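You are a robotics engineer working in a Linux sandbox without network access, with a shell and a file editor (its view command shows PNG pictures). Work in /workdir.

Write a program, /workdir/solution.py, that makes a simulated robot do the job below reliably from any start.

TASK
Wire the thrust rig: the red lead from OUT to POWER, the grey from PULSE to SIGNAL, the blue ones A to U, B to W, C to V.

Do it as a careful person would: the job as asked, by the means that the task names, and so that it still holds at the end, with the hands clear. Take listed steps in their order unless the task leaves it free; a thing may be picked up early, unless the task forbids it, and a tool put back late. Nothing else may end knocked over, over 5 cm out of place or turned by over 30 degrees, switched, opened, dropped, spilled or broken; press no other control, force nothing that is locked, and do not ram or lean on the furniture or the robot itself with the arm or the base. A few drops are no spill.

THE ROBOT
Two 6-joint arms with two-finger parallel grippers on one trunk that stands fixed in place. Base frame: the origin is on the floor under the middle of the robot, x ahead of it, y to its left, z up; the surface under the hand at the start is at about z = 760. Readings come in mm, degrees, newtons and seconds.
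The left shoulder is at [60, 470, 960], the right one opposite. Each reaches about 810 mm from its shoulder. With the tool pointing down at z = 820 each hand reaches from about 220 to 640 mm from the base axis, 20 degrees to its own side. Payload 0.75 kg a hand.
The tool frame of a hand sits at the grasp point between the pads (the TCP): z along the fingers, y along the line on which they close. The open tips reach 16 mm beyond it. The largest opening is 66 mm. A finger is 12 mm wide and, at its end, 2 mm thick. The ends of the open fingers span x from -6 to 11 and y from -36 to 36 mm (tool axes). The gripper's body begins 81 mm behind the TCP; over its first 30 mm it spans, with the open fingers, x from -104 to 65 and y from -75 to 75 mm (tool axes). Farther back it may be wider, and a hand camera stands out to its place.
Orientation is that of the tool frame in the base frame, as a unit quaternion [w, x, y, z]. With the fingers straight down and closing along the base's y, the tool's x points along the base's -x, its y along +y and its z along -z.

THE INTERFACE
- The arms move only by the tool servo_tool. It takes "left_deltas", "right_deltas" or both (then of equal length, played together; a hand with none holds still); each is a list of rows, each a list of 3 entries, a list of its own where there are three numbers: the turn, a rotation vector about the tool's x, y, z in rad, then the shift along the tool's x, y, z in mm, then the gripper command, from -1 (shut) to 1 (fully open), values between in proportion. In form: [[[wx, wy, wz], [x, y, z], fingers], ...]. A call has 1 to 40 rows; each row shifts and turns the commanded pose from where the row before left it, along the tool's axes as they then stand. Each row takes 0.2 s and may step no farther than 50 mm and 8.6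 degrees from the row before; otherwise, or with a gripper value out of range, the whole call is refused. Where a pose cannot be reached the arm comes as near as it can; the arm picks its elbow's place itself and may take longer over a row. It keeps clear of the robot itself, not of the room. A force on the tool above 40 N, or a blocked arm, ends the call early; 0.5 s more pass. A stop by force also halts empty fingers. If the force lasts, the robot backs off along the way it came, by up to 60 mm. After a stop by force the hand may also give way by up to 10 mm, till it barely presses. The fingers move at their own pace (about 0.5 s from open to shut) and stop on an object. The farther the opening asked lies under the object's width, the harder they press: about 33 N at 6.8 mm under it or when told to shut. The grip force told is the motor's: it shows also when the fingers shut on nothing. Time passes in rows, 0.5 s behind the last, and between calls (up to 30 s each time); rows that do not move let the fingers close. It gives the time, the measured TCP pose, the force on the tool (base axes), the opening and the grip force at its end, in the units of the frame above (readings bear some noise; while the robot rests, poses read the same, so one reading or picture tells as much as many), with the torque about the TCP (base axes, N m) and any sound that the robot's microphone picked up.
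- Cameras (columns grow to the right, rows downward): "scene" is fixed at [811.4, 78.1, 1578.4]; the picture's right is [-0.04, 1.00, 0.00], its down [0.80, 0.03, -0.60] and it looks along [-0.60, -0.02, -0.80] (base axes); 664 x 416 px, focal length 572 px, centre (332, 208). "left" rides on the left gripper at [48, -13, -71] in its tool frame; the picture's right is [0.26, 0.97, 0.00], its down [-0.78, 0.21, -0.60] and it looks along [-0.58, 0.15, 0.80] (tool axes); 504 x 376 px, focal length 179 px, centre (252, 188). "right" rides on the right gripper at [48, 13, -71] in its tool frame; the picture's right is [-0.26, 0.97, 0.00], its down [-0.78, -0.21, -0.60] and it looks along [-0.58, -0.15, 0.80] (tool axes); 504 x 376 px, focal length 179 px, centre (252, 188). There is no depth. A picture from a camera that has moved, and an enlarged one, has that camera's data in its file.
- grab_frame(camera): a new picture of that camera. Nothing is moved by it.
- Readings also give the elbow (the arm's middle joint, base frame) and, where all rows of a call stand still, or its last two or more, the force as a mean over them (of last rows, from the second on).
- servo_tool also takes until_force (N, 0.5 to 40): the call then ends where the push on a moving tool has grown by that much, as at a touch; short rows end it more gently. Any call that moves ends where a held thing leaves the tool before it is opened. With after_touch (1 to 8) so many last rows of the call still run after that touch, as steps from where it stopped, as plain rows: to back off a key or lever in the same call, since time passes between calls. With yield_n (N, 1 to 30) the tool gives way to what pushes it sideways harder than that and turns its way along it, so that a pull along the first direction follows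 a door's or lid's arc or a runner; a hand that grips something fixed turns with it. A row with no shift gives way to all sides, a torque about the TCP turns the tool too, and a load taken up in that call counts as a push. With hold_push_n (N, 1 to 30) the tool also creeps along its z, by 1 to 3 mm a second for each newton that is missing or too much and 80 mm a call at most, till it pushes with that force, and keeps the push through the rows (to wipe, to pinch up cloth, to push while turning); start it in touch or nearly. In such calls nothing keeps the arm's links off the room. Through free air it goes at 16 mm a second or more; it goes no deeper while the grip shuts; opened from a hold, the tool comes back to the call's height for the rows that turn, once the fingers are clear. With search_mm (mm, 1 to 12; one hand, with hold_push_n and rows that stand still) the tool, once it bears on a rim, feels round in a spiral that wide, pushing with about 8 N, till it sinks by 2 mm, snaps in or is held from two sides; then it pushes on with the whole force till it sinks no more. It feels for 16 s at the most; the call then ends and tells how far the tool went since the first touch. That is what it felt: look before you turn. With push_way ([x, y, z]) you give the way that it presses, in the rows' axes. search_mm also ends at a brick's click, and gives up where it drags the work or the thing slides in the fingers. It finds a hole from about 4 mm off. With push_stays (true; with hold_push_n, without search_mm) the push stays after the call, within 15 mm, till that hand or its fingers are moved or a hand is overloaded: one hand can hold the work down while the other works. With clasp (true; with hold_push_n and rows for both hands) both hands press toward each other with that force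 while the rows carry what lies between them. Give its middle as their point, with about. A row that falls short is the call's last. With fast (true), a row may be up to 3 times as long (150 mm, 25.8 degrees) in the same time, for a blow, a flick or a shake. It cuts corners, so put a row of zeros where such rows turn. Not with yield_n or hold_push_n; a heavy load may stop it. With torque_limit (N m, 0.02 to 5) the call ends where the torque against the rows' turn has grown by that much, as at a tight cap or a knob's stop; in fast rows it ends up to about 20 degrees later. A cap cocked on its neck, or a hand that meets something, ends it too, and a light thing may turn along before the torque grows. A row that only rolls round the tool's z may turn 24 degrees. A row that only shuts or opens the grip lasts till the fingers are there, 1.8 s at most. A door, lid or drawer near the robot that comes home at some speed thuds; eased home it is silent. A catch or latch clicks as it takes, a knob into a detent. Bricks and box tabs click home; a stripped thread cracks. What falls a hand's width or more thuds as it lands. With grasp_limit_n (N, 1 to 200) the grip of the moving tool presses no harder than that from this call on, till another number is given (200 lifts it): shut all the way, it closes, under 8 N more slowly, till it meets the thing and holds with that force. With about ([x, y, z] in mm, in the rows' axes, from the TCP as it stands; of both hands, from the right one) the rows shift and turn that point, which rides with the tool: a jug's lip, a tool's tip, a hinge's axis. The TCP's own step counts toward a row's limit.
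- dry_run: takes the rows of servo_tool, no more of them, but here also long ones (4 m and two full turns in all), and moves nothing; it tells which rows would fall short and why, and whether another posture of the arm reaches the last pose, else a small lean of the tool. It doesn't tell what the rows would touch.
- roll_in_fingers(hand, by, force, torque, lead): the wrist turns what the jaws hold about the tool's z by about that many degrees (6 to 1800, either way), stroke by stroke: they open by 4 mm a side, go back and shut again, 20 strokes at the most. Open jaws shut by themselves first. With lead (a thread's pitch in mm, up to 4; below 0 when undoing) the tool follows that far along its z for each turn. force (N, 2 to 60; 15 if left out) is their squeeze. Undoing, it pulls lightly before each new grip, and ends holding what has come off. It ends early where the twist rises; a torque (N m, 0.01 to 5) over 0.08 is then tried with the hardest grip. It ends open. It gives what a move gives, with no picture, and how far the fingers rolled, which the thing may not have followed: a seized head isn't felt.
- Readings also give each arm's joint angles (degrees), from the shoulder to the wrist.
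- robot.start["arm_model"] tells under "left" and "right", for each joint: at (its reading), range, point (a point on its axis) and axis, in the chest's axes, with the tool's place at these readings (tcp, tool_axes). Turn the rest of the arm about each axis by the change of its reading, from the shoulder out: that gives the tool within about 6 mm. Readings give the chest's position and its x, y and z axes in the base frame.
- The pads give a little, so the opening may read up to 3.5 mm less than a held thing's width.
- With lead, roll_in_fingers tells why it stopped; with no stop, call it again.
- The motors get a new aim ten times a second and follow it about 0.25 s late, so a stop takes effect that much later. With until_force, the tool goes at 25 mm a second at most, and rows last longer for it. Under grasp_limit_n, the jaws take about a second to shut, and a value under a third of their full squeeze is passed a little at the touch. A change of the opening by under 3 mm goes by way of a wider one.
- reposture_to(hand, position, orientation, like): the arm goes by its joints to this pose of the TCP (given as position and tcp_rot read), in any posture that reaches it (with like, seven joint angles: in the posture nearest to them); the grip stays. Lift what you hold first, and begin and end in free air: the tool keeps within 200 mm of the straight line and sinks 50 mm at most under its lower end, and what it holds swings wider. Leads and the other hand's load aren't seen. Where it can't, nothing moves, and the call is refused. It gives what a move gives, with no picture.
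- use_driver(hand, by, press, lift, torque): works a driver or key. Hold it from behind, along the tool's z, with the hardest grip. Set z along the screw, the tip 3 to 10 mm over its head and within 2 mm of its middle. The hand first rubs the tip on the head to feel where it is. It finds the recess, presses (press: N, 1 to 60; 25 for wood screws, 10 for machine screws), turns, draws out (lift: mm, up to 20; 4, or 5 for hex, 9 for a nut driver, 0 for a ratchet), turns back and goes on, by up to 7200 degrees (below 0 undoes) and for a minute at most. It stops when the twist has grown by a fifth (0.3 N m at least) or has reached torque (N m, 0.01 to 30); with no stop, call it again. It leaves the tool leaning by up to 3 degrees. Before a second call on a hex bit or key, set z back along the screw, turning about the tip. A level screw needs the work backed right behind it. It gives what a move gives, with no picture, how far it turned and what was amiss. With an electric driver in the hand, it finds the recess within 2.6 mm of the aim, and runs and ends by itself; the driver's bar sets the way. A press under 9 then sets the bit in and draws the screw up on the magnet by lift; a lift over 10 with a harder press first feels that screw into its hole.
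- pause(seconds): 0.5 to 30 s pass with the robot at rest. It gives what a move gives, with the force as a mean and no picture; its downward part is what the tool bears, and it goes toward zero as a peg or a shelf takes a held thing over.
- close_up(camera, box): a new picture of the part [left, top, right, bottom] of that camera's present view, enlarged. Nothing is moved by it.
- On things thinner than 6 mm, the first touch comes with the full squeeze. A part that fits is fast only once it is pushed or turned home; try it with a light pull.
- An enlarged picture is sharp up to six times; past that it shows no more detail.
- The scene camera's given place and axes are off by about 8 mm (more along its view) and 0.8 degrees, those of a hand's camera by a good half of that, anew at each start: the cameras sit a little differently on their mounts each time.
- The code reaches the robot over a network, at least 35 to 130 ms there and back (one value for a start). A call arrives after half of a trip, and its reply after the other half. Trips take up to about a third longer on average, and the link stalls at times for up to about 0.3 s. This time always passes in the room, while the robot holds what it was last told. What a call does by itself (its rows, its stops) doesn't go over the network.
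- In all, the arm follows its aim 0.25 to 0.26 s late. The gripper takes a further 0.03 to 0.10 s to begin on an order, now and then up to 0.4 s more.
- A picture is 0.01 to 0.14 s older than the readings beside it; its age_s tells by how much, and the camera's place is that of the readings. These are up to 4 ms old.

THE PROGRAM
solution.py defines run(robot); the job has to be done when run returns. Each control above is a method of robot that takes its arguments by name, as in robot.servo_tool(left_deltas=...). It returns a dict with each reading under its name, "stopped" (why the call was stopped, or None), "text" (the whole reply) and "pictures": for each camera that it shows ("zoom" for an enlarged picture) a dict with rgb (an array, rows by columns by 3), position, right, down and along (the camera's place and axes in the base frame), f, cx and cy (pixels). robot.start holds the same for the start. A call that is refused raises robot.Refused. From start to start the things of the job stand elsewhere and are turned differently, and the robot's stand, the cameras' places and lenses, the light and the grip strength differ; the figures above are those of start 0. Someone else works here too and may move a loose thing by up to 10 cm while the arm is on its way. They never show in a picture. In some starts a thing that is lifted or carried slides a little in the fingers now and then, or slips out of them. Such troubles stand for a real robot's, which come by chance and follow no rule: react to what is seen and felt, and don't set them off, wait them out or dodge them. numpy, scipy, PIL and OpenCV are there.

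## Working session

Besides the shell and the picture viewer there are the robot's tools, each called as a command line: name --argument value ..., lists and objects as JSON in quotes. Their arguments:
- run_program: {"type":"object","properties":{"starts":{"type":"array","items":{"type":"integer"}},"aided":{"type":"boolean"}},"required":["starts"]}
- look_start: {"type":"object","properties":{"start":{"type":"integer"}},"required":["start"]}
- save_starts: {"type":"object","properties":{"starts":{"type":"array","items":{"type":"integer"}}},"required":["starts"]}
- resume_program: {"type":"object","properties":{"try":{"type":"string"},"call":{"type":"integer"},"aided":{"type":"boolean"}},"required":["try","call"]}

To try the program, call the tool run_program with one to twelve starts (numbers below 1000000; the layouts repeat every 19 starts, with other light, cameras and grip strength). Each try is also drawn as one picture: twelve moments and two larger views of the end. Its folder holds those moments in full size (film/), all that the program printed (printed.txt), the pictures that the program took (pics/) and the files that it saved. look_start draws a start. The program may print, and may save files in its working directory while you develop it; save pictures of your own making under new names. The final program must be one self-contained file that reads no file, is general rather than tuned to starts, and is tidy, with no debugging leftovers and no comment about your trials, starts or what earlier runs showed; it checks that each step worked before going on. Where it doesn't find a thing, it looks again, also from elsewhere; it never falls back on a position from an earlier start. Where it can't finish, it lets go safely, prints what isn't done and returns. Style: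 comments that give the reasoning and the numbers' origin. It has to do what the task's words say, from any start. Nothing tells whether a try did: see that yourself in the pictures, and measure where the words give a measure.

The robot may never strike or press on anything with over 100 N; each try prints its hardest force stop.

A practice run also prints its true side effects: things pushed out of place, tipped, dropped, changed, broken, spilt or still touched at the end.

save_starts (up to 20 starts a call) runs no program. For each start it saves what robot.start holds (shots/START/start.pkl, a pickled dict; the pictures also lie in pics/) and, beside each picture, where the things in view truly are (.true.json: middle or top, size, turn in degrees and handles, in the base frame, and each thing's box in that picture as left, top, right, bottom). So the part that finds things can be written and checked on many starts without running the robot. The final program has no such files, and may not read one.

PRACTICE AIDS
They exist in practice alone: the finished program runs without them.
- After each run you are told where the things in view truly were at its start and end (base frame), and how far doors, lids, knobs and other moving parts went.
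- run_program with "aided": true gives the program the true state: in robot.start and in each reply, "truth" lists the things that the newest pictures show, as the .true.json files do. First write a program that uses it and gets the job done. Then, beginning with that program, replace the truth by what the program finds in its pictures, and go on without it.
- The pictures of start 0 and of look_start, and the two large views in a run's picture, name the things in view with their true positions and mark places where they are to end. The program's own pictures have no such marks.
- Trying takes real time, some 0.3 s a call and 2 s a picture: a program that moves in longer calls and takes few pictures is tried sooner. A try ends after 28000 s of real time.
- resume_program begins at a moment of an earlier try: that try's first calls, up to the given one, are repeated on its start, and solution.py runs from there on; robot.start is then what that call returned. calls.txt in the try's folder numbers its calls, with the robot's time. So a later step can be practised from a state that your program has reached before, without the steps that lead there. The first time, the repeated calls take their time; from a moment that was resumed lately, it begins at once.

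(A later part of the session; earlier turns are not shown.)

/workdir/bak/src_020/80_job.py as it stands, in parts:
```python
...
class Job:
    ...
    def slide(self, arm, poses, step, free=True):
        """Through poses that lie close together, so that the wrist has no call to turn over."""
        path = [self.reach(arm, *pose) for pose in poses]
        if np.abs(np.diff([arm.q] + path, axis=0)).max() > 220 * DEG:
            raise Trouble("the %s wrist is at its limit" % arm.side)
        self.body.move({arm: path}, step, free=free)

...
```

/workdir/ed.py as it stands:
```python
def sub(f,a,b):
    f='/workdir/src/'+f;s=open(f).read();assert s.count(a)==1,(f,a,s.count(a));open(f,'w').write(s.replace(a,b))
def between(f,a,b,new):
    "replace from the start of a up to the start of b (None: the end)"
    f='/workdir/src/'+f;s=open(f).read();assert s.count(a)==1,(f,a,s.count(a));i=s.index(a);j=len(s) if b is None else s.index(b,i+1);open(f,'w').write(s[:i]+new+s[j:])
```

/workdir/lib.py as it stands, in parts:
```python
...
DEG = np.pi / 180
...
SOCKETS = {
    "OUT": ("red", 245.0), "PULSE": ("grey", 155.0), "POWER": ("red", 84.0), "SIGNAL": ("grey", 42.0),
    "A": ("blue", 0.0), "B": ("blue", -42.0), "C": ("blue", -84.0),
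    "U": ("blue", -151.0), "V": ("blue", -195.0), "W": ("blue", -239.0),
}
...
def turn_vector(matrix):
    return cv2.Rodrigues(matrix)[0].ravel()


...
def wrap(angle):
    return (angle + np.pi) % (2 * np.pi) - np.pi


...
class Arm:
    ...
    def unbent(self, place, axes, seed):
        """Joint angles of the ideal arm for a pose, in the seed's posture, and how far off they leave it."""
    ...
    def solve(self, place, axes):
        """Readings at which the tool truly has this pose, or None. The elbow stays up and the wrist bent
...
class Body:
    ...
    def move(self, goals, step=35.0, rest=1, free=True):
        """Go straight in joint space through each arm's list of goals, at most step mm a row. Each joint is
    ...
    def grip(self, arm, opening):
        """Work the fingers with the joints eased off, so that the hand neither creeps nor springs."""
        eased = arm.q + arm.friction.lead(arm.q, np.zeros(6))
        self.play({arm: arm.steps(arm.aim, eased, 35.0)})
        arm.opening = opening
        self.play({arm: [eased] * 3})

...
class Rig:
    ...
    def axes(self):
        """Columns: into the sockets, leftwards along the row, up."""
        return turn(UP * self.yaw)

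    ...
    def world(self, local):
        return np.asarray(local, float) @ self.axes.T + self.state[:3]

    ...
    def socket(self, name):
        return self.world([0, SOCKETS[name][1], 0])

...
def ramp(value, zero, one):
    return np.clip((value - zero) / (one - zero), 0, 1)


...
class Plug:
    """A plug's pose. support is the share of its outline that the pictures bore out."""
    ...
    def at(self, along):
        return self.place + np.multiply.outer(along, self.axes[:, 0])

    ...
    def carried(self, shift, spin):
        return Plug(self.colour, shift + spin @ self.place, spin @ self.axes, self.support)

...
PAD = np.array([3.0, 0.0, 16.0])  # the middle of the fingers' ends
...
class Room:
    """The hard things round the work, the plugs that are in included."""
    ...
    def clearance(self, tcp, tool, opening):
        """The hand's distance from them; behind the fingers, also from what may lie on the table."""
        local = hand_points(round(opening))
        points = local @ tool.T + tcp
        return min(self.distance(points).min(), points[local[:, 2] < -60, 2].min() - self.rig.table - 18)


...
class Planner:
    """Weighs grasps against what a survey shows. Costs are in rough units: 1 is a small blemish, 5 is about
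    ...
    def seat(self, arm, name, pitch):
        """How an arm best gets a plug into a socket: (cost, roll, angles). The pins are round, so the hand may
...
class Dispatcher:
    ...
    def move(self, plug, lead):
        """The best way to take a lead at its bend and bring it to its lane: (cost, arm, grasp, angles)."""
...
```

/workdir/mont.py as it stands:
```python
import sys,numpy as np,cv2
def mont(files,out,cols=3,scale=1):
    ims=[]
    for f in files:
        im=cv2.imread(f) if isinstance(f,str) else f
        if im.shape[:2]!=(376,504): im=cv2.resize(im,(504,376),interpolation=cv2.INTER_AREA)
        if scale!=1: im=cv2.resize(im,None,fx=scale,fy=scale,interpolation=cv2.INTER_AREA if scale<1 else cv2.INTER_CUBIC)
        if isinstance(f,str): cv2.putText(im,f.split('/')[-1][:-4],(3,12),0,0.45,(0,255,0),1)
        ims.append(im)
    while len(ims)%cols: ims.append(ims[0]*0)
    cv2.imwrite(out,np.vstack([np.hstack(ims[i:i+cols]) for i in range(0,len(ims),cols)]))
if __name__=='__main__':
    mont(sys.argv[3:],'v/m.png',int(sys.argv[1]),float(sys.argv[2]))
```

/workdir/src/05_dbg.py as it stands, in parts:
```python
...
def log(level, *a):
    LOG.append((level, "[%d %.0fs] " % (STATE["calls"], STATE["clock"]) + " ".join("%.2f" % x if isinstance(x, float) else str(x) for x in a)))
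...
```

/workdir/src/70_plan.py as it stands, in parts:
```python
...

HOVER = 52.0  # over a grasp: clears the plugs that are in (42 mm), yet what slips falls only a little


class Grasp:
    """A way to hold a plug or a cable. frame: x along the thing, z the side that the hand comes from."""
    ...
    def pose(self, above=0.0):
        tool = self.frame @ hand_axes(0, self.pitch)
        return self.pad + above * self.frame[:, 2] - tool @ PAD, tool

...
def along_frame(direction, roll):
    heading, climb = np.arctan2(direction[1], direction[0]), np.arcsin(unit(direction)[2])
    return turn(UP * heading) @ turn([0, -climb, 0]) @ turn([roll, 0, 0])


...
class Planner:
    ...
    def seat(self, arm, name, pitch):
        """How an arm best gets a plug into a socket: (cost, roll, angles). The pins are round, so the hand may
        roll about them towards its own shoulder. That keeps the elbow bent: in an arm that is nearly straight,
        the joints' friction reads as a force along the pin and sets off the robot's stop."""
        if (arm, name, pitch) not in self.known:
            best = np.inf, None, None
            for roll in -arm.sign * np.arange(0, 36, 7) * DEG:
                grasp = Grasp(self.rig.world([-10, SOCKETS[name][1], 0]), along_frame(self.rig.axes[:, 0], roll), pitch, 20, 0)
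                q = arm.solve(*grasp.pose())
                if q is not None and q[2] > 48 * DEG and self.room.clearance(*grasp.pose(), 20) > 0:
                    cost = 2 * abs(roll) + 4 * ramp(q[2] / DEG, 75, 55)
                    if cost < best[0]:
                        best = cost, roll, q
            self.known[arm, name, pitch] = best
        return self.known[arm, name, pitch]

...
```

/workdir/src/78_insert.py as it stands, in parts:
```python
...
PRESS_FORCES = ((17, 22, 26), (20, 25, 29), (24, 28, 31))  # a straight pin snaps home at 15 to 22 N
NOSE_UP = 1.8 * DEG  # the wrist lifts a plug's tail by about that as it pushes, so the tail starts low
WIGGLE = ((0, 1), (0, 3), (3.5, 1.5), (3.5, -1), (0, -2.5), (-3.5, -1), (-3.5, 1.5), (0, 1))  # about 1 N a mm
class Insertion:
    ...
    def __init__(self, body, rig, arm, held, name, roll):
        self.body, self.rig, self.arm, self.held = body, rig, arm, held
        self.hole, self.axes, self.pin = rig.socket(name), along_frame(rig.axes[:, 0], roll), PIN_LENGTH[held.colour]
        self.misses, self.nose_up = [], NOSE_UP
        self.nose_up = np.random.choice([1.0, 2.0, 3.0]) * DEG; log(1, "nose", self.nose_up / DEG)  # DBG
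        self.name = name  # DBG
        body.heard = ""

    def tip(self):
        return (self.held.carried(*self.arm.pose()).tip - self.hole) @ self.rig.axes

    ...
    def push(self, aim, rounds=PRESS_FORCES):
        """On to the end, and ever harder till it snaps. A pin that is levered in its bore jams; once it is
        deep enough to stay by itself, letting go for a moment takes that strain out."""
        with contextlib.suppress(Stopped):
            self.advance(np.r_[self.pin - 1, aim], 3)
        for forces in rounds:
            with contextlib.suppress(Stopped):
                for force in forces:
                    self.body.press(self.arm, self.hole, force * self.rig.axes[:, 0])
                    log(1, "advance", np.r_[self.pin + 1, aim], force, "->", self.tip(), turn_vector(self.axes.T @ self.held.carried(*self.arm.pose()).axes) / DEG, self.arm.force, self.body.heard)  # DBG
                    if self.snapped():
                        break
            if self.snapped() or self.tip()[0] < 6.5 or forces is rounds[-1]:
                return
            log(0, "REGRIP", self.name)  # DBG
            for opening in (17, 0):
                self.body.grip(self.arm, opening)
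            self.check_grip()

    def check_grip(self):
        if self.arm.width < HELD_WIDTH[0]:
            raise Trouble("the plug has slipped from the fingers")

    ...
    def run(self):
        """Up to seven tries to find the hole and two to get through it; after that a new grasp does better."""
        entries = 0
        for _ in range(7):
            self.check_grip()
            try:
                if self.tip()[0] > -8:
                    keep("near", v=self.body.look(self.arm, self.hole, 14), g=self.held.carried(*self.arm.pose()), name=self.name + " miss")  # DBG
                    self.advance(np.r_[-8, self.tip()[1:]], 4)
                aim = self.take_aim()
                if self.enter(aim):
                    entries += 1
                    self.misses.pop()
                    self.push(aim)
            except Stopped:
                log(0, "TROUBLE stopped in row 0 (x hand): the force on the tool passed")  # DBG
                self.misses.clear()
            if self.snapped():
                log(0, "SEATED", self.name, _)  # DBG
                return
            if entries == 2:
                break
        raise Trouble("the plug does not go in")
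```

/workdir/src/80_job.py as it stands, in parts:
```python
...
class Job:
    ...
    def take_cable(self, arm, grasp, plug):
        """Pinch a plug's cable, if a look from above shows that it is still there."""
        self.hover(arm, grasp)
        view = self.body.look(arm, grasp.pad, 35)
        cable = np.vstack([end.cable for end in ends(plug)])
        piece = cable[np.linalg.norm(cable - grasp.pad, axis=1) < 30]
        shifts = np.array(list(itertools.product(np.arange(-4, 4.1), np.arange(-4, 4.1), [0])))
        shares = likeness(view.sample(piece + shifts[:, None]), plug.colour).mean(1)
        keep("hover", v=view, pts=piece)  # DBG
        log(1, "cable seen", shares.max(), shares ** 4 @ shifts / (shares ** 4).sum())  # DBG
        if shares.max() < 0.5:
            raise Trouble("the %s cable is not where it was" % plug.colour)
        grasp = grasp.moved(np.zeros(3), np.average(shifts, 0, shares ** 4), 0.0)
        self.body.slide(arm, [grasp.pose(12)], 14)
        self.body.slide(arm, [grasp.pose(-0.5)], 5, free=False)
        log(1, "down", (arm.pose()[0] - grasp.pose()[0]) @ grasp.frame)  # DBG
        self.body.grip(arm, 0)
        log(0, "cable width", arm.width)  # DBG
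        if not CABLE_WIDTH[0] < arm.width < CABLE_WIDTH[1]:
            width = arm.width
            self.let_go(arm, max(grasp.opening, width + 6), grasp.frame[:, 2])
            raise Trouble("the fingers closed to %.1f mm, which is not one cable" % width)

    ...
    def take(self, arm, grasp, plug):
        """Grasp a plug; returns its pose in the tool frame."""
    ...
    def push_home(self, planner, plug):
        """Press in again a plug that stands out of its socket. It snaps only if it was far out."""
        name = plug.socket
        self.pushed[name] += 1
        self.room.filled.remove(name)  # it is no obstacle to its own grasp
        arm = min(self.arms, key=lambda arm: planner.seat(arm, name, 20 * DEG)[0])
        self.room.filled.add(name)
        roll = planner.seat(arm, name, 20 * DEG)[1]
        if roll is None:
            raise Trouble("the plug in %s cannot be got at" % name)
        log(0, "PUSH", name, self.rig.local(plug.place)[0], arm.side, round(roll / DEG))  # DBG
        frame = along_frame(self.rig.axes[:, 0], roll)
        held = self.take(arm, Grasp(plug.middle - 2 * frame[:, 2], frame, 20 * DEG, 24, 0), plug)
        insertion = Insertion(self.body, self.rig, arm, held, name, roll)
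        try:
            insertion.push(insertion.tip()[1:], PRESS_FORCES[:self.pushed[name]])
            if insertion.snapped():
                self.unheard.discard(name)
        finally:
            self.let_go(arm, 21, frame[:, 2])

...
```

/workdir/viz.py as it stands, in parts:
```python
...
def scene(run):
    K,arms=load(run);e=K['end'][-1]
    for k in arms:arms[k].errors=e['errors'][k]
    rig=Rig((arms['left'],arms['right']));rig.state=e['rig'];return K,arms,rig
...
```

```bash
cd /workdir && cat > /tmp/e1.py <<'EOF'
from ed import *
f='78_insert.py'
sub(f,'NOSE_UP = 1.8 * DEG','NOSE_UP = 2.5 * DEG')
sub(f,'''        self.nose_up = np.random.choice([1.0, 2.0, 3.0]) * DEG; log(1, "nose", self.nose_up / DEG)  # DBG
''','')
sub(f,'''        self.name = name  # DBG
        body.heard = ""
''','''        self.name = name  # DBG
''')
sub(f,'''            for opening in (17, 0):
                self.body.grip(self.arm, opening)
            self.check_grip()
''','''            self.regrip()

    def regrip(self):
        """Take the plug anew as it stands in the socket. If it had tipped in the fingers, they would meet the
        box before it is home; so they go back to their usual place on it."""
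        body, arm = self.body, self.arm
        plug = Plug(self.held.colour, self.hole + min(0, self.tip()[0] - self.pin) * self.axes[:, 0], self.axes)
        q = arm.solve(*Grasp(plug.at(-14) - 2 * self.axes[:, 2], self.axes, 20 * DEG, 19, 0).pose())
        body.grip(arm, 19)
        if q is not None:
            log(1, "regrip by", (arm.pose(q)[0] + arm.pose(q)[1] @ PAD - arm.pose()[0] - arm.pose()[1] @ PAD) @ self.axes, turn_vector(arm.pose(q)[1] @ arm.pose()[1].T) @ self.axes / DEG)  # DBG
            body.move({arm: q}, 4, free=False)
            log(1, "regrip off", -(arm.pose(q)[0] + arm.pose(q)[1] @ PAD - arm.pose()[0] - arm.pose()[1] @ PAD) @ self.axes, -turn_vector(arm.pose(q)[1] @ arm.pose()[1].T) @ self.axes / DEG)  # DBG
        body.grip(arm, 0)
        tcp, tool = arm.pose()
        self.held = plug.carried(-tool.T @ tcp, tool.T)
        self.check_grip()
''')
sub(f,'''        entries = 0
        for _ in range(7):''','''        entries, self.body.heard = 0, ""
        for _ in range(7):''')
f='80_job.py'
sub(f,'''        frame = along_frame(self.rig.axes[:, 0], roll)
        held = self.take(''','''        frame, self.body.heard = along_frame(self.rig.axes[:, 0], roll), ""
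        held = self.take(''')
sub(f,'''        self.body.slide(arm, [grasp.pose(-0.5)], 5, free=False)
''','''        self.body.slide(arm, [grasp.pose(-2)], 5, free=False)  # the soft arm then just rests the fingertips on the table
''')
f='70_plan.py'
sub(f,'''                q = arm.solve(*grasp.pose())
                if q is not None and q[2] > 48 * DEG and self.room.clearance(*grasp.pose(), 20) > 0:
''','''                before = Grasp(grasp.pad + self.rig.axes @ [-70, 0, 25], grasp.frame, pitch + 6 * DEG, 20, 0)
                q = arm.solve(*grasp.pose()) if arm.solve(*before.pose()) is not None else None
                if q is not None and q[2] > 48 * DEG and self.room.clearance(*grasp.pose(), 20) > 0:
''')
EOF
PYTHONPATH=. python3 /tmp/e1.py && python3 build.py dbg && cat wo.py && cat src/05_dbg.py
```

```text
"""wo.py run call... : what Job.step would do after these surveys (L=n: laid count)"""
import sys
from viz import *
import lib
for a in sys.argv[1:]:
    if 'start' in a:K,arms,rig=scene('runs/'+a);run=a;continue
    s=[s for s in K['survey'] if s['call']<=int(a)][-1]
    for v in s['views']:v.locate()
    j=Job.__new__(Job);j.rig=rig;j.arms=rig.arms;j.room=Room(rig);j.room.filled=set(s['filled']);j.tried=[];j.pushed=collections.Counter();j.setbacks=collections.Counter();j.laid=collections.Counter({l:int(os.environ.get('L',1)) for l in list(LANES.values())[:4]+[SIDING]})
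    for n in('plug_in','shift','drag','move_lead','push_home'):
        setattr(j,n,lambda p,*r,n=n:print(run,a,n,rig.local(p.middle)[:2].round(),round(p.heading/DEG),*[x.side if isinstance(x,Arm) else (rig.local(x.pad)[:2].round(),round(np.arctan2(x.frame[1,0],x.frame[0,0])/DEG),round(float(x.cost),1)) if isinstance(x,Grasp) else x if isinstance(x,str) else '' for x in r]))
    LOG.clear();P=Planner(j.room,Survey(rig,s['views'],j.room.filled),[]);j.recount(P.survey)
    try:j.step(P,j.unwired()[0],True,int(os.environ.get("T",1)))
    except Trouble as t:print(t)
    print('  ',*[l[1][6:] for l in LOG])
import pickle, time, os
import numpy as np
np.set_printoptions(precision=2, suppress=True, linewidth=200)
LOG = []
RADII = []
PIN_STATS = []
KEEP = {}
STATE = {"calls": 0, "clock": 0}
def log(level, *a):
    LOG.append((level, "[%d %.0fs] " % (STATE["calls"], STATE["clock"]) + " ".join("%.2f" % x if isinstance(x, float) else str(x) for x in a)))
def log_reply(r, short):
    STATE["clock"] = r["clock"]
    extra = {k: v for k, v in r.items() if not k.startswith(("left_", "right_", "chest")) and k not in ("clock", "text", "pictures", "truth", "stopped", "stops so far") and "allow" not in k}
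    if short or extra: log(1, "REPLY", r["stopped"], extra)
class Spy:
    def __init__(s, robot): s.r = robot; s.start = robot.start; s.Refused = robot.Refused
    def __getattr__(s, n):
        f = getattr(s.r, n)
        def g(**k):
            o = f(**k); STATE["calls"] += 1
            if o.get("truth") and o.get("pictures"): STATE["truth"] = o["truth"]
            return o
        return g
def plain(o):
    if type(o).__name__ == "View":
        return dict(VIEW=1, side=o.arm.side, jpg=cv2.imencode(".jpg", o.rgb, [cv2.IMWRITE_JPEG_QUALITY, 97, cv2.IMWRITE_JPEG_SAMPLING_FACTOR, cv2.IMWRITE_JPEG_SAMPLING_FACTOR_444])[1], **{k: v for k, v in o.__dict__.items() if k in ("nominal_f", "centre", "width", "q", "tcp", "tool", "place", "axes", "f")})
    if type(o).__name__ == "Plug": return dict(PLUG=1, **{k: plain(v) for k, v in o.__dict__.items() if k != 'mate'})
    if isinstance(o, dict): return {k: plain(v) for k, v in o.items()}
    if isinstance(o, (list, tuple)): return [plain(v) for v in o]
    if isinstance(o, np.ndarray): return o.copy()
    return o
def keep(tag, **k):
    KEEP.setdefault(tag, []).append(plain(dict(k, call=STATE["calls"], truth=STATE.get("truth"))))
def flush():
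    open("log.txt", "w").write("\n".join("%d %s" % l for l in LOG))
    pickle.dump(KEEP, open("keep.pkl", "wb"))
```

```bash
cd /workdir && cat > /tmp/seatcmp.py <<'EOF'
import sys,glob
from viz import *
def old_seat(self, arm, name, pitch):
    best = np.inf, None, None
    for roll in -arm.sign * np.arange(0, 36, 7) * DEG:
        grasp = Grasp(self.rig.world([-10, SOCKETS[name][1], 0]), along_frame(self.rig.axes[:, 0], roll), pitch, 20, 0)
        q = arm.solve(*grasp.pose())
        if q is not None and q[2] > 48 * DEG and self.room.clearance(*grasp.pose(), 20) > 0:
            cost = 2 * abs(roll) + 4 * ramp(q[2] / DEG, 75, 55)
            if cost < best[0]: best = cost, roll, q
    return best
for r in sorted(glob.glob('runs/02[34]_*')):
    K,arms,rig=scene(r)
    P=Planner(Room(rig),None,[])
    out=[]
    for arm in rig.arms:
        for n in SOCKETS:
            for p in (14,20,29):
                a=old_seat(P,arm,n,p*DEG);b=P.seat(arm,n,p*DEG)
                if a[0]!=b[0]: out.append("%s %s %d %.1f>%.1f"%(arm.side[0],n,p,a[0],b[0]))
    print(r[5:],rig.socket('A')[:2].round(),out)
EOF
PYTHONPATH=. python3 /tmp/seatcmp.py
```

```text
Traceback (most recent call last):
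  File "/tmp/seatcmp.py", line 2, in <module>
    from viz import *
  File "/workdir/viz.py", line 1, in <module>
    from lib import *
  File "/workdir/lib.py", line 46, in <module>
    import cv2
ModuleNotFoundError: No module named 'cv2'
```

```bash
cd /workdir && echo $PYTHONPATH; cp /tmp/seatcmp.py ./seatcmp.py && python3 seatcmp.py
```

```text
023_start61 [524. -66.] ['l POWER 20 1.2>1.5', 'r POWER 20 2.6>3.6', 'r SIGNAL 20 1.2>1.3']
023_start62 [522.  40.] ['l B 20 1.8>2.7', 'r B 20 1.6>2.4']
023_start63 [473.  37.] ['l C 20 1.6>2.6', 'r A 20 1.2>2.1']
023_start64 [472.  -9.] ['l B 20 1.7>2.8', 'r SIGNAL 20 1.2>1.7']
023_start65 [470.  -9.] ['l B 20 1.7>2.8', 'r SIGNAL 20 1.2>1.6']
023_start66 [471. -11.] ['r SIGNAL 20 1.2>1.6']
023_start67 [417.  45.] []
023_start68 [471.  90.] []
023_start69 [ 430. -108.] []
023_start70 [419. -61.] []
023_start71 [519. -11.] ['l A 20 1.9>2.9', 'r SIGNAL 20 3.2>4.3', 'r A 20 1.2>1.8']
023_start72 [420. -60.] []
024_start73 [476.  37.] ['r A 20 1.3>2.3']
024_start74 [464.  -8.] ['l B 20 1.6>2.6', 'r SIGNAL 20 1.2>1.5']
024_start75 [468.  -5.] ['l B 20 1.4>2.4', 'r SIGNAL 20 1.2>1.8']
024_start76 [422.  42.] []
024_start77 [472. -17.] ['r POWER 20 2.7>3.9']
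024_start78 [473. -14.] ['r SIGNAL 20 1.2>1.6']
024_start79 [471. -10.] ['l B 20 1.8>2.9', 'r SIGNAL 20 1.2>1.6']
024_start80 [523. -65.] ['l POWER 20 1.2>1.5', 'r POWER 20 2.5>3.6']
024_start81 [523.  41.] ['l B 20 1.8>2.7', 'r B 20 1.6>2.5']
024_start82 [472.  39.] ['l C 20 1.5>2.5', 'r A 20 1.2>2.1']
024_start83 [471.  -8.] ['l B 20 1.7>2.8', 'r SIGNAL 20 1.2>1.7']
024_start84 [470. -10.] ['l B 20 1.7>2.8', 'r SIGNAL 20 1.2>1.6']
```

```bash
cd /workdir && cat > seatcmp.py <<'EOF'
from viz import *
K,arms,rig=scene('runs/024_start81')
arm=rig.arms[1];print(arm.limits/DEG)
for name,p,roll in (('A',29,35),('A',20,35),('B',20,35),('B',20,28)):
  for dp in (0,3,6):
    for off in ([0,0,0],[-35,0,2],[-47,0,18],[-55,0,25],[-85,0,25]):
        g=Grasp(rig.world(np.array([-10,SOCKETS[name][1],0])+off),along_frame(rig.axes[:,0],roll*DEG),(p+dp)*DEG,20,0)
        place,axes=g.pose()
        out = place - 200 * axes[:, 2] - arm.points[1]
        bearing = np.arctan2(out[1], out[0]);yaw = np.arctan2(-axes[0, 1], axes[1, 1])
        seed = np.array([-arm.sign * bearing, 0.3, 1.7, 0.0, 1.1, arm.sign * wrap(yaw - bearing)])
        print(name,p+dp,roll,off,(arm.unbent(place,axes,seed)[0]/DEG).round(),arm.solve(place,axes) is not None)
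EOF
python3 seatcmp.py
```

```text
[[-175.  175.]
 [-104.   70.]
 [   2.  178.]
 [-175.  175.]
 [-105.  126.]
 [-175.  175.]]
A 29 35 [0, 0, 0] [49. 52. 68. -6. 16. 63.] True
A 29 35 [-35, 0, 2] [ 52.  47.  76. -17.  13.  76.] True
A 29 35 [-47, 0, 18] [ 53.  44.  79. -19.  14.  79.] True
A 29 35 [-55, 0, 25] [ 54.  43.  80. -21.  14.  81.] True
A 29 35 [-85, 0, 25] [ 56.  40.  86. -34.  12.  96.] False
A 32 35 [0, 0, 0] [ 50.  52.  69. -21.  14.  78.] True
A 32 35 [-35, 0, 2] [ 53.  47.  77. -37.  12.  96.] False
A 32 35 [-47, 0, 18] [ 54.  44.  80. -38.  13.  98.] True
A 32 35 [-55, 0, 25] [ 55.  43.  81. -39.  13. 100.] True
A 32 35 [-85, 0, 25] [ 58.  40.  87. -53.  13. 115.] True
A 35 35 [0, 0, 0] [ 51.  51.  71. -38.  13.  95.] True
A 35 35 [-35, 0, 2] [ 54.  47.  78. -56.  13. 116.] True
A 35 35 [-47, 0, 18] [ 55.  44.  81. -55.  14. 116.] True
A 35 35 [-55, 0, 25] [ 56.  43.  82. -56.  14. 117.] True
A 35 35 [-85, 0, 25] [ 59.  40.  87. -67.  15. 130.] True
A 20 35 [0, 0, 0] [46. 54. 61. 17. 27. 39.] True
A 20 35 [-35, 0, 2] [49. 49. 71. 16. 22. 41.] True
A 20 35 [-47, 0, 18] [50. 46. 74. 15. 22. 44.] True
A 20 35 [-55, 0, 25] [50. 44. 76. 14. 22. 45.] True
A 20 35 [-85, 0, 25] [53. 41. 82. 10. 18. 50.] True
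A 23 35 [0, 0, 0] [47. 53. 64. 12. 23. 44.] True
A 23 35 [-35, 0, 2] [50. 48. 73.  9. 18. 49.] True
A 23 35 [-47, 0, 18] [51. 45. 76.  7. 18. 52.] True
A 23 35 [-55, 0, 25] [51. 43. 77.  5. 18. 54.] True
A 23 35 [-85, 0, 25] [54. 40. 84. -0. 15. 61.] True
A 26 35 [0, 0, 0] [48. 52. 66.  5. 19. 52.] True
A 26 35 [-35, 0, 2] [51. 48. 75. -2. 15. 60.] True
A 26 35 [-47, 0, 18] [52. 45. 77. -4. 16. 63.] True
A 26 35 [-55, 0, 25] [52. 43. 79. -6. 16. 66.] True
A 26 35 [-85, 0, 25] [ 55.  40.  85. -16.  13.  77.] True
B 20 35 [0, 0, 0] [43. 48. 73. 26. 22. 27.] True
B 20 35 [-35, 0, 2] [45. 43. 82. 27. 18. 28.] True
B 20 35 [-47, 0, 18] [46. 40. 84. 25. 18. 31.] True
B 20 35 [-55, 0, 25] [47. 39. 86. 24. 18. 33.] True
B 20 35 [-85, 0, 25] [50. 35. 92. 22. 14. 36.] True
B 23 35 [0, 0, 0] [44. 47. 75. 22. 18. 32.] True
B 23 35 [-35, 0, 2] [46. 43. 84. 21. 14. 34.] True
B 23 35 [-47, 0, 18] [47. 40. 86. 18. 14. 39.] True
B 23 35 [-55, 0, 25] [48. 38. 88. 16. 14. 41.] True
B 23 35 [-85, 0, 25] [51. 35. 94. 11. 11. 48.] False
B 26 35 [0, 0, 0] [45. 47. 77. 15. 14. 39.] True
B 26 35 [-35, 0, 2] [47. 42. 85. 10. 10. 46.] False
B 26 35 [-47, 0, 18] [49. 39. 88.  6. 10. 51.] False
B 26 35 [-55, 0, 25] [49. 38. 89.  3. 10. 55.] False
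B 26 35 [-85, 0, 25] [ 52.  35.  95. -11.   8.  70.] False
B 20 28 [0, 0, 0] [44. 49. 67.  9. 30. 42.] True
B 20 28 [-35, 0, 2] [47. 45. 77.  7. 25. 46.] True
B 20 28 [-47, 0, 18] [48. 41. 79.  6. 26. 48.] True
B 20 28 [-55, 0, 25] [49. 40. 81.  5. 26. 49.] True
B 20 28 [-85, 0, 25] [51. 37. 87.  2. 23. 55.] True
B 23 28 [0, 0, 0] [45. 48. 70.  4. 26. 48.] True
B 23 28 [-35, 0, 2] [48. 44. 79.  0. 22. 53.] True
B 23 28 [-47, 0, 18] [49. 41. 81. -1. 23. 55.] True
B 23 28 [-55, 0, 25] [50. 39. 83. -2. 23. 57.] True
B 23 28 [-85, 0, 25] [53. 36. 89. -7. 20. 64.] True
B 26 28 [0, 0, 0] [46. 48. 72. -3. 23. 55.] True
B 26 28 [-35, 0, 2] [49. 43. 80. -9. 19. 63.] True
B 26 28 [-47, 0, 18] [ 50.  40.  83. -11.  20.  65.] True
B 26 28 [-55, 0, 25] [ 51.  39.  84. -12.  20.  67.] True
B 26 28 [-85, 0, 25] [ 54.  36.  90. -19.  18.  76.] True
```

```bash
cd /workdir && cat > /tmp/e2.py <<'EOF'
from ed import *
f='70_plan.py'
sub(f,'''                before = Grasp(grasp.pad + self.rig.axes @ [-70, 0, 25], grasp.frame, pitch + 6 * DEG, 20, 0)
                q = arm.solve(*grasp.pose()) if arm.solve(*before.pose()) is not None else None
                if q is not None and q[2] > 48 * DEG and self.room.clearance(*grasp.pose(), 20) > 0:
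''','''                before = Grasp(grasp.pad + self.rig.axes @ [-70, 0, 25], grasp.frame, pitch + NOSE_UP, 20, 0)
                q, q_before = arm.solve(*grasp.pose()), arm.solve(*before.pose())
                if q is None or q_before is None or q_before[4] < 16 * DEG:  # too much roll straightens the wrist
                    continue
                if q[2] > 48 * DEG and self.room.clearance(*grasp.pose(), 20) > 0:
''')
sub(f,'''falls only a little
''','''falls only a little
NOSE_UP = 2.5 * DEG  # the wrist lifts a plug's tail by about that as it pushes, so the tail starts low
''')
sub('78_insert.py','''NOSE_UP = 2.5 * DEG  # the wrist lifts a plug's tail by about that as it pushes, so the tail starts low
''','')
EOF
python3 /tmp/e2.py && python3 build.py dbg && cat > seatcmp.py <<'EOF'
import sys,glob
from viz import *
for r in sorted(glob.glob('runs/02[34]_*')):
    K,arms,rig=scene(r)
    out=[]
    order=['OUT','POWER','PULSE','SIGNAL','A','U','B','W','C','V']
    for k,n in enumerate(order):
        P=Planner(Room(rig),None,[]);P.room.filled=set(order[:k])
        out.append(n[:2]+":"+"/".join("%.1f(%d,%d)"%(b[0],abs(b[1])/DEG,b[2][2]/DEG) if b[1] is not None else '-' for b in [min((P.seat(arm,n,20*DEG) for arm in rig.arms),key=lambda b:b[0])]))
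    print(r[5:],rig.socket('A')[:2].round(),*out)
EOF
python3 seatcmp.py
```

```text
023_start61 [524. -66.] OU:0.0(0,86) PO:1.5(28,72) PU:0.5(14,78) SI:1.3(28,73) A:0.7(21,78) U:0.0(0,92) B:0.2(7,76) W:0.0(0,104) C:0.0(0,80) V:0.0(0,99)
023_start62 [522.  40.] OU:0.0(0,101) PO:0.2(7,79) PU:0.0(0,88) SI:0.5(14,75) A:1.0(28,76) U:0.2(7,76) B:2.4(28,67) W:0.0(0,89) C:1.0(28,78) V:0.0(0,80)
023_start63 [473.  37.] OU:0.0(0,112) PO:0.0(0,85) PU:0.0(0,99) SI:0.0(0,75) A:0.5(14,77) U:0.0(0,83) B:0.7(21,75) W:0.0(0,101) C:0.5(14,79) V:0.0(0,93)
023_start64 [472.  -9.] OU:0.0(0,107) PO:0.1(0,74) PU:0.0(0,91) SI:0.5(14,76) A:0.7(21,76) U:0.0(0,94) B:0.3(7,74) W:0.0(0,108) C:0.0(0,79) V:0.0(0,102)
023_start65 [470.  -9.] OU:0.0(0,107) PO:0.1(0,74) PU:0.0(0,91) SI:0.5(14,76) A:0.7(21,77) U:0.0(0,94) B:0.2(7,75) W:0.0(0,109) C:0.0(0,79) V:0.0(0,102)
023_start66 [471. -11.] OU:0.0(0,106) PO:0.2(7,80) PU:0.0(0,90) SI:0.5(14,75) A:0.7(21,77) U:0.0(0,94) B:0.2(7,75) W:0.0(0,108) C:0.0(0,79) V:0.0(0,102)
023_start67 [417.  45.] OU:0.0(0,125) PO:0.0(0,98) PU:0.0(0,112) SI:0.0(0,88) A:0.0(0,77) U:0.0(0,93) B:0.5(14,79) W:0.0(0,110) C:0.0(0,75) V:0.0(0,102)
023_start68 [471.  90.] OU:0.0(0,118) PO:0.0(0,96) PU:0.0(0,107) SI:0.0(0,87) A:0.0(0,77) U:0.2(7,76) B:0.5(14,79) W:0.0(0,91) C:0.7(21,75) V:0.0(0,81)
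023_start69 [ 430. -108.] OU:0.0(0,98) PO:0.2(7,76) PU:0.0(0,76) SI:0.0(0,81) A:0.0(0,91) U:0.0(0,118) B:0.0(0,100) W:0.0(0,128) C:0.0(0,108) V:0.0(0,124)
023_start70 [419. -61.] OU:0.0(0,108) PO:0.2(7,78) PU:0.0(0,90) SI:0.2(7,76) A:0.0(0,81) U:0.0(0,112) B:0.0(0,91) W:0.0(0,125) C:0.0(0,100) V:0.0(0,119)
023_start71 [519. -11.] OU:0.0(0,96) PO:0.5(14,75) PU:0.0(0,80) SI:1.0(28,76) A:1.8(28,70) U:0.0(0,83) B:0.7(21,75) W:0.0(0,98) C:0.5(7,73) V:0.0(0,91)
023_start72 [420. -60.] OU:0.0(0,109) PO:0.2(7,78) PU:0.0(0,90) SI:0.2(7,76) A:0.0(0,80) U:0.0(0,113) B:0.0(0,91) W:0.0(0,125) C:0.0(0,100) V:0.0(0,119)
024_start73 [476.  37.] OU:0.0(0,111) PO:0.0(0,84) PU:0.0(0,98) SI:0.1(0,74) A:0.5(14,76) U:0.0(0,82) B:1.0(21,73) W:0.0(0,100) C:0.5(14,78) V:0.0(0,92)
024_start74 [464.  -8.] OU:0.0(0,107) PO:0.0(0,75) PU:0.0(0,92) SI:0.5(14,77) A:0.7(21,77) U:0.0(0,94) B:0.2(7,75) W:0.0(0,109) C:0.0(0,80) V:0.0(0,102)
024_start75 [468.  -5.] OU:0.0(0,108) PO:0.0(0,76) PU:0.0(0,93) SI:0.5(14,78) A:0.7(21,75) U:0.0(0,93) B:0.4(7,74) W:0.0(0,108) C:0.0(0,78) V:0.0(0,101)
024_start76 [422.  42.] OU:0.0(0,123) PO:0.0(0,96) PU:0.0(0,109) SI:0.0(0,86) A:0.0(0,74) U:0.0(0,92) B:0.5(14,77) W:0.0(0,110) C:0.0(0,75) V:0.0(0,102)
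024_start77 [472. -17.] OU:0.0(0,105) PO:0.2(7,79) PU:0.0(0,90) SI:0.5(14,75) A:0.7(21,79) U:0.0(0,96) B:0.2(7,77) W:0.0(0,111) C:0.0(0,81) V:0.0(0,104)
024_start78 [473. -14.] OU:0.0(0,105) PO:0.2(7,78) PU:0.0(0,89) SI:0.6(14,74) A:0.7(21,77) U:0.0(0,94) B:0.2(7,75) W:0.0(0,109) C:0.0(0,79) V:0.0(0,102)
024_start79 [471. -10.] OU:0.0(0,106) PO:0.2(0,74) PU:0.0(0,91) SI:0.5(14,76) A:0.7(21,77) U:0.0(0,94) B:0.2(7,75) W:0.0(0,109) C:0.0(0,79) V:0.0(0,102)
024_start80 [523. -65.] OU:0.0(0,86) PO:1.5(28,72) PU:0.5(14,77) SI:1.2(28,73) A:0.7(21,78) U:0.0(0,92) B:0.2(7,76) W:0.0(0,104) C:0.0(0,80) V:0.0(0,99)
024_start81 [523.  41.] OU:0.0(0,101) PO:0.2(0,73) PU:0.0(0,88) SI:0.5(14,75) A:1.0(28,76) U:0.2(7,76) B:2.5(28,67) W:0.0(0,89) C:1.0(28,77) V:0.0(0,80)
024_start82 [472.  39.] OU:0.0(0,112) PO:0.0(0,85) PU:0.0(0,99) SI:0.0(0,75) A:0.5(14,77) U:0.0(0,83) B:0.8(21,74) W:0.0(0,101) C:0.5(14,79) V:0.0(0,93)
024_start83 [471.  -8.] OU:0.0(0,107) PO:0.1(0,74) PU:0.0(0,91) SI:0.5(14,76) A:0.7(21,76) U:0.0(0,94) B:0.3(7,74) W:0.0(0,108) C:0.0(0,79) V:0.0(0,101)
024_start84 [470. -10.] OU:0.0(0,107) PO:0.1(0,74) PU:0.0(0,91) SI:0.5(14,76) A:0.7(21,77) U:0.0(0,94) B:0.2(7,75) W:0.0(0,109) C:0.0(0,79) V:0.0(0,102)
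```

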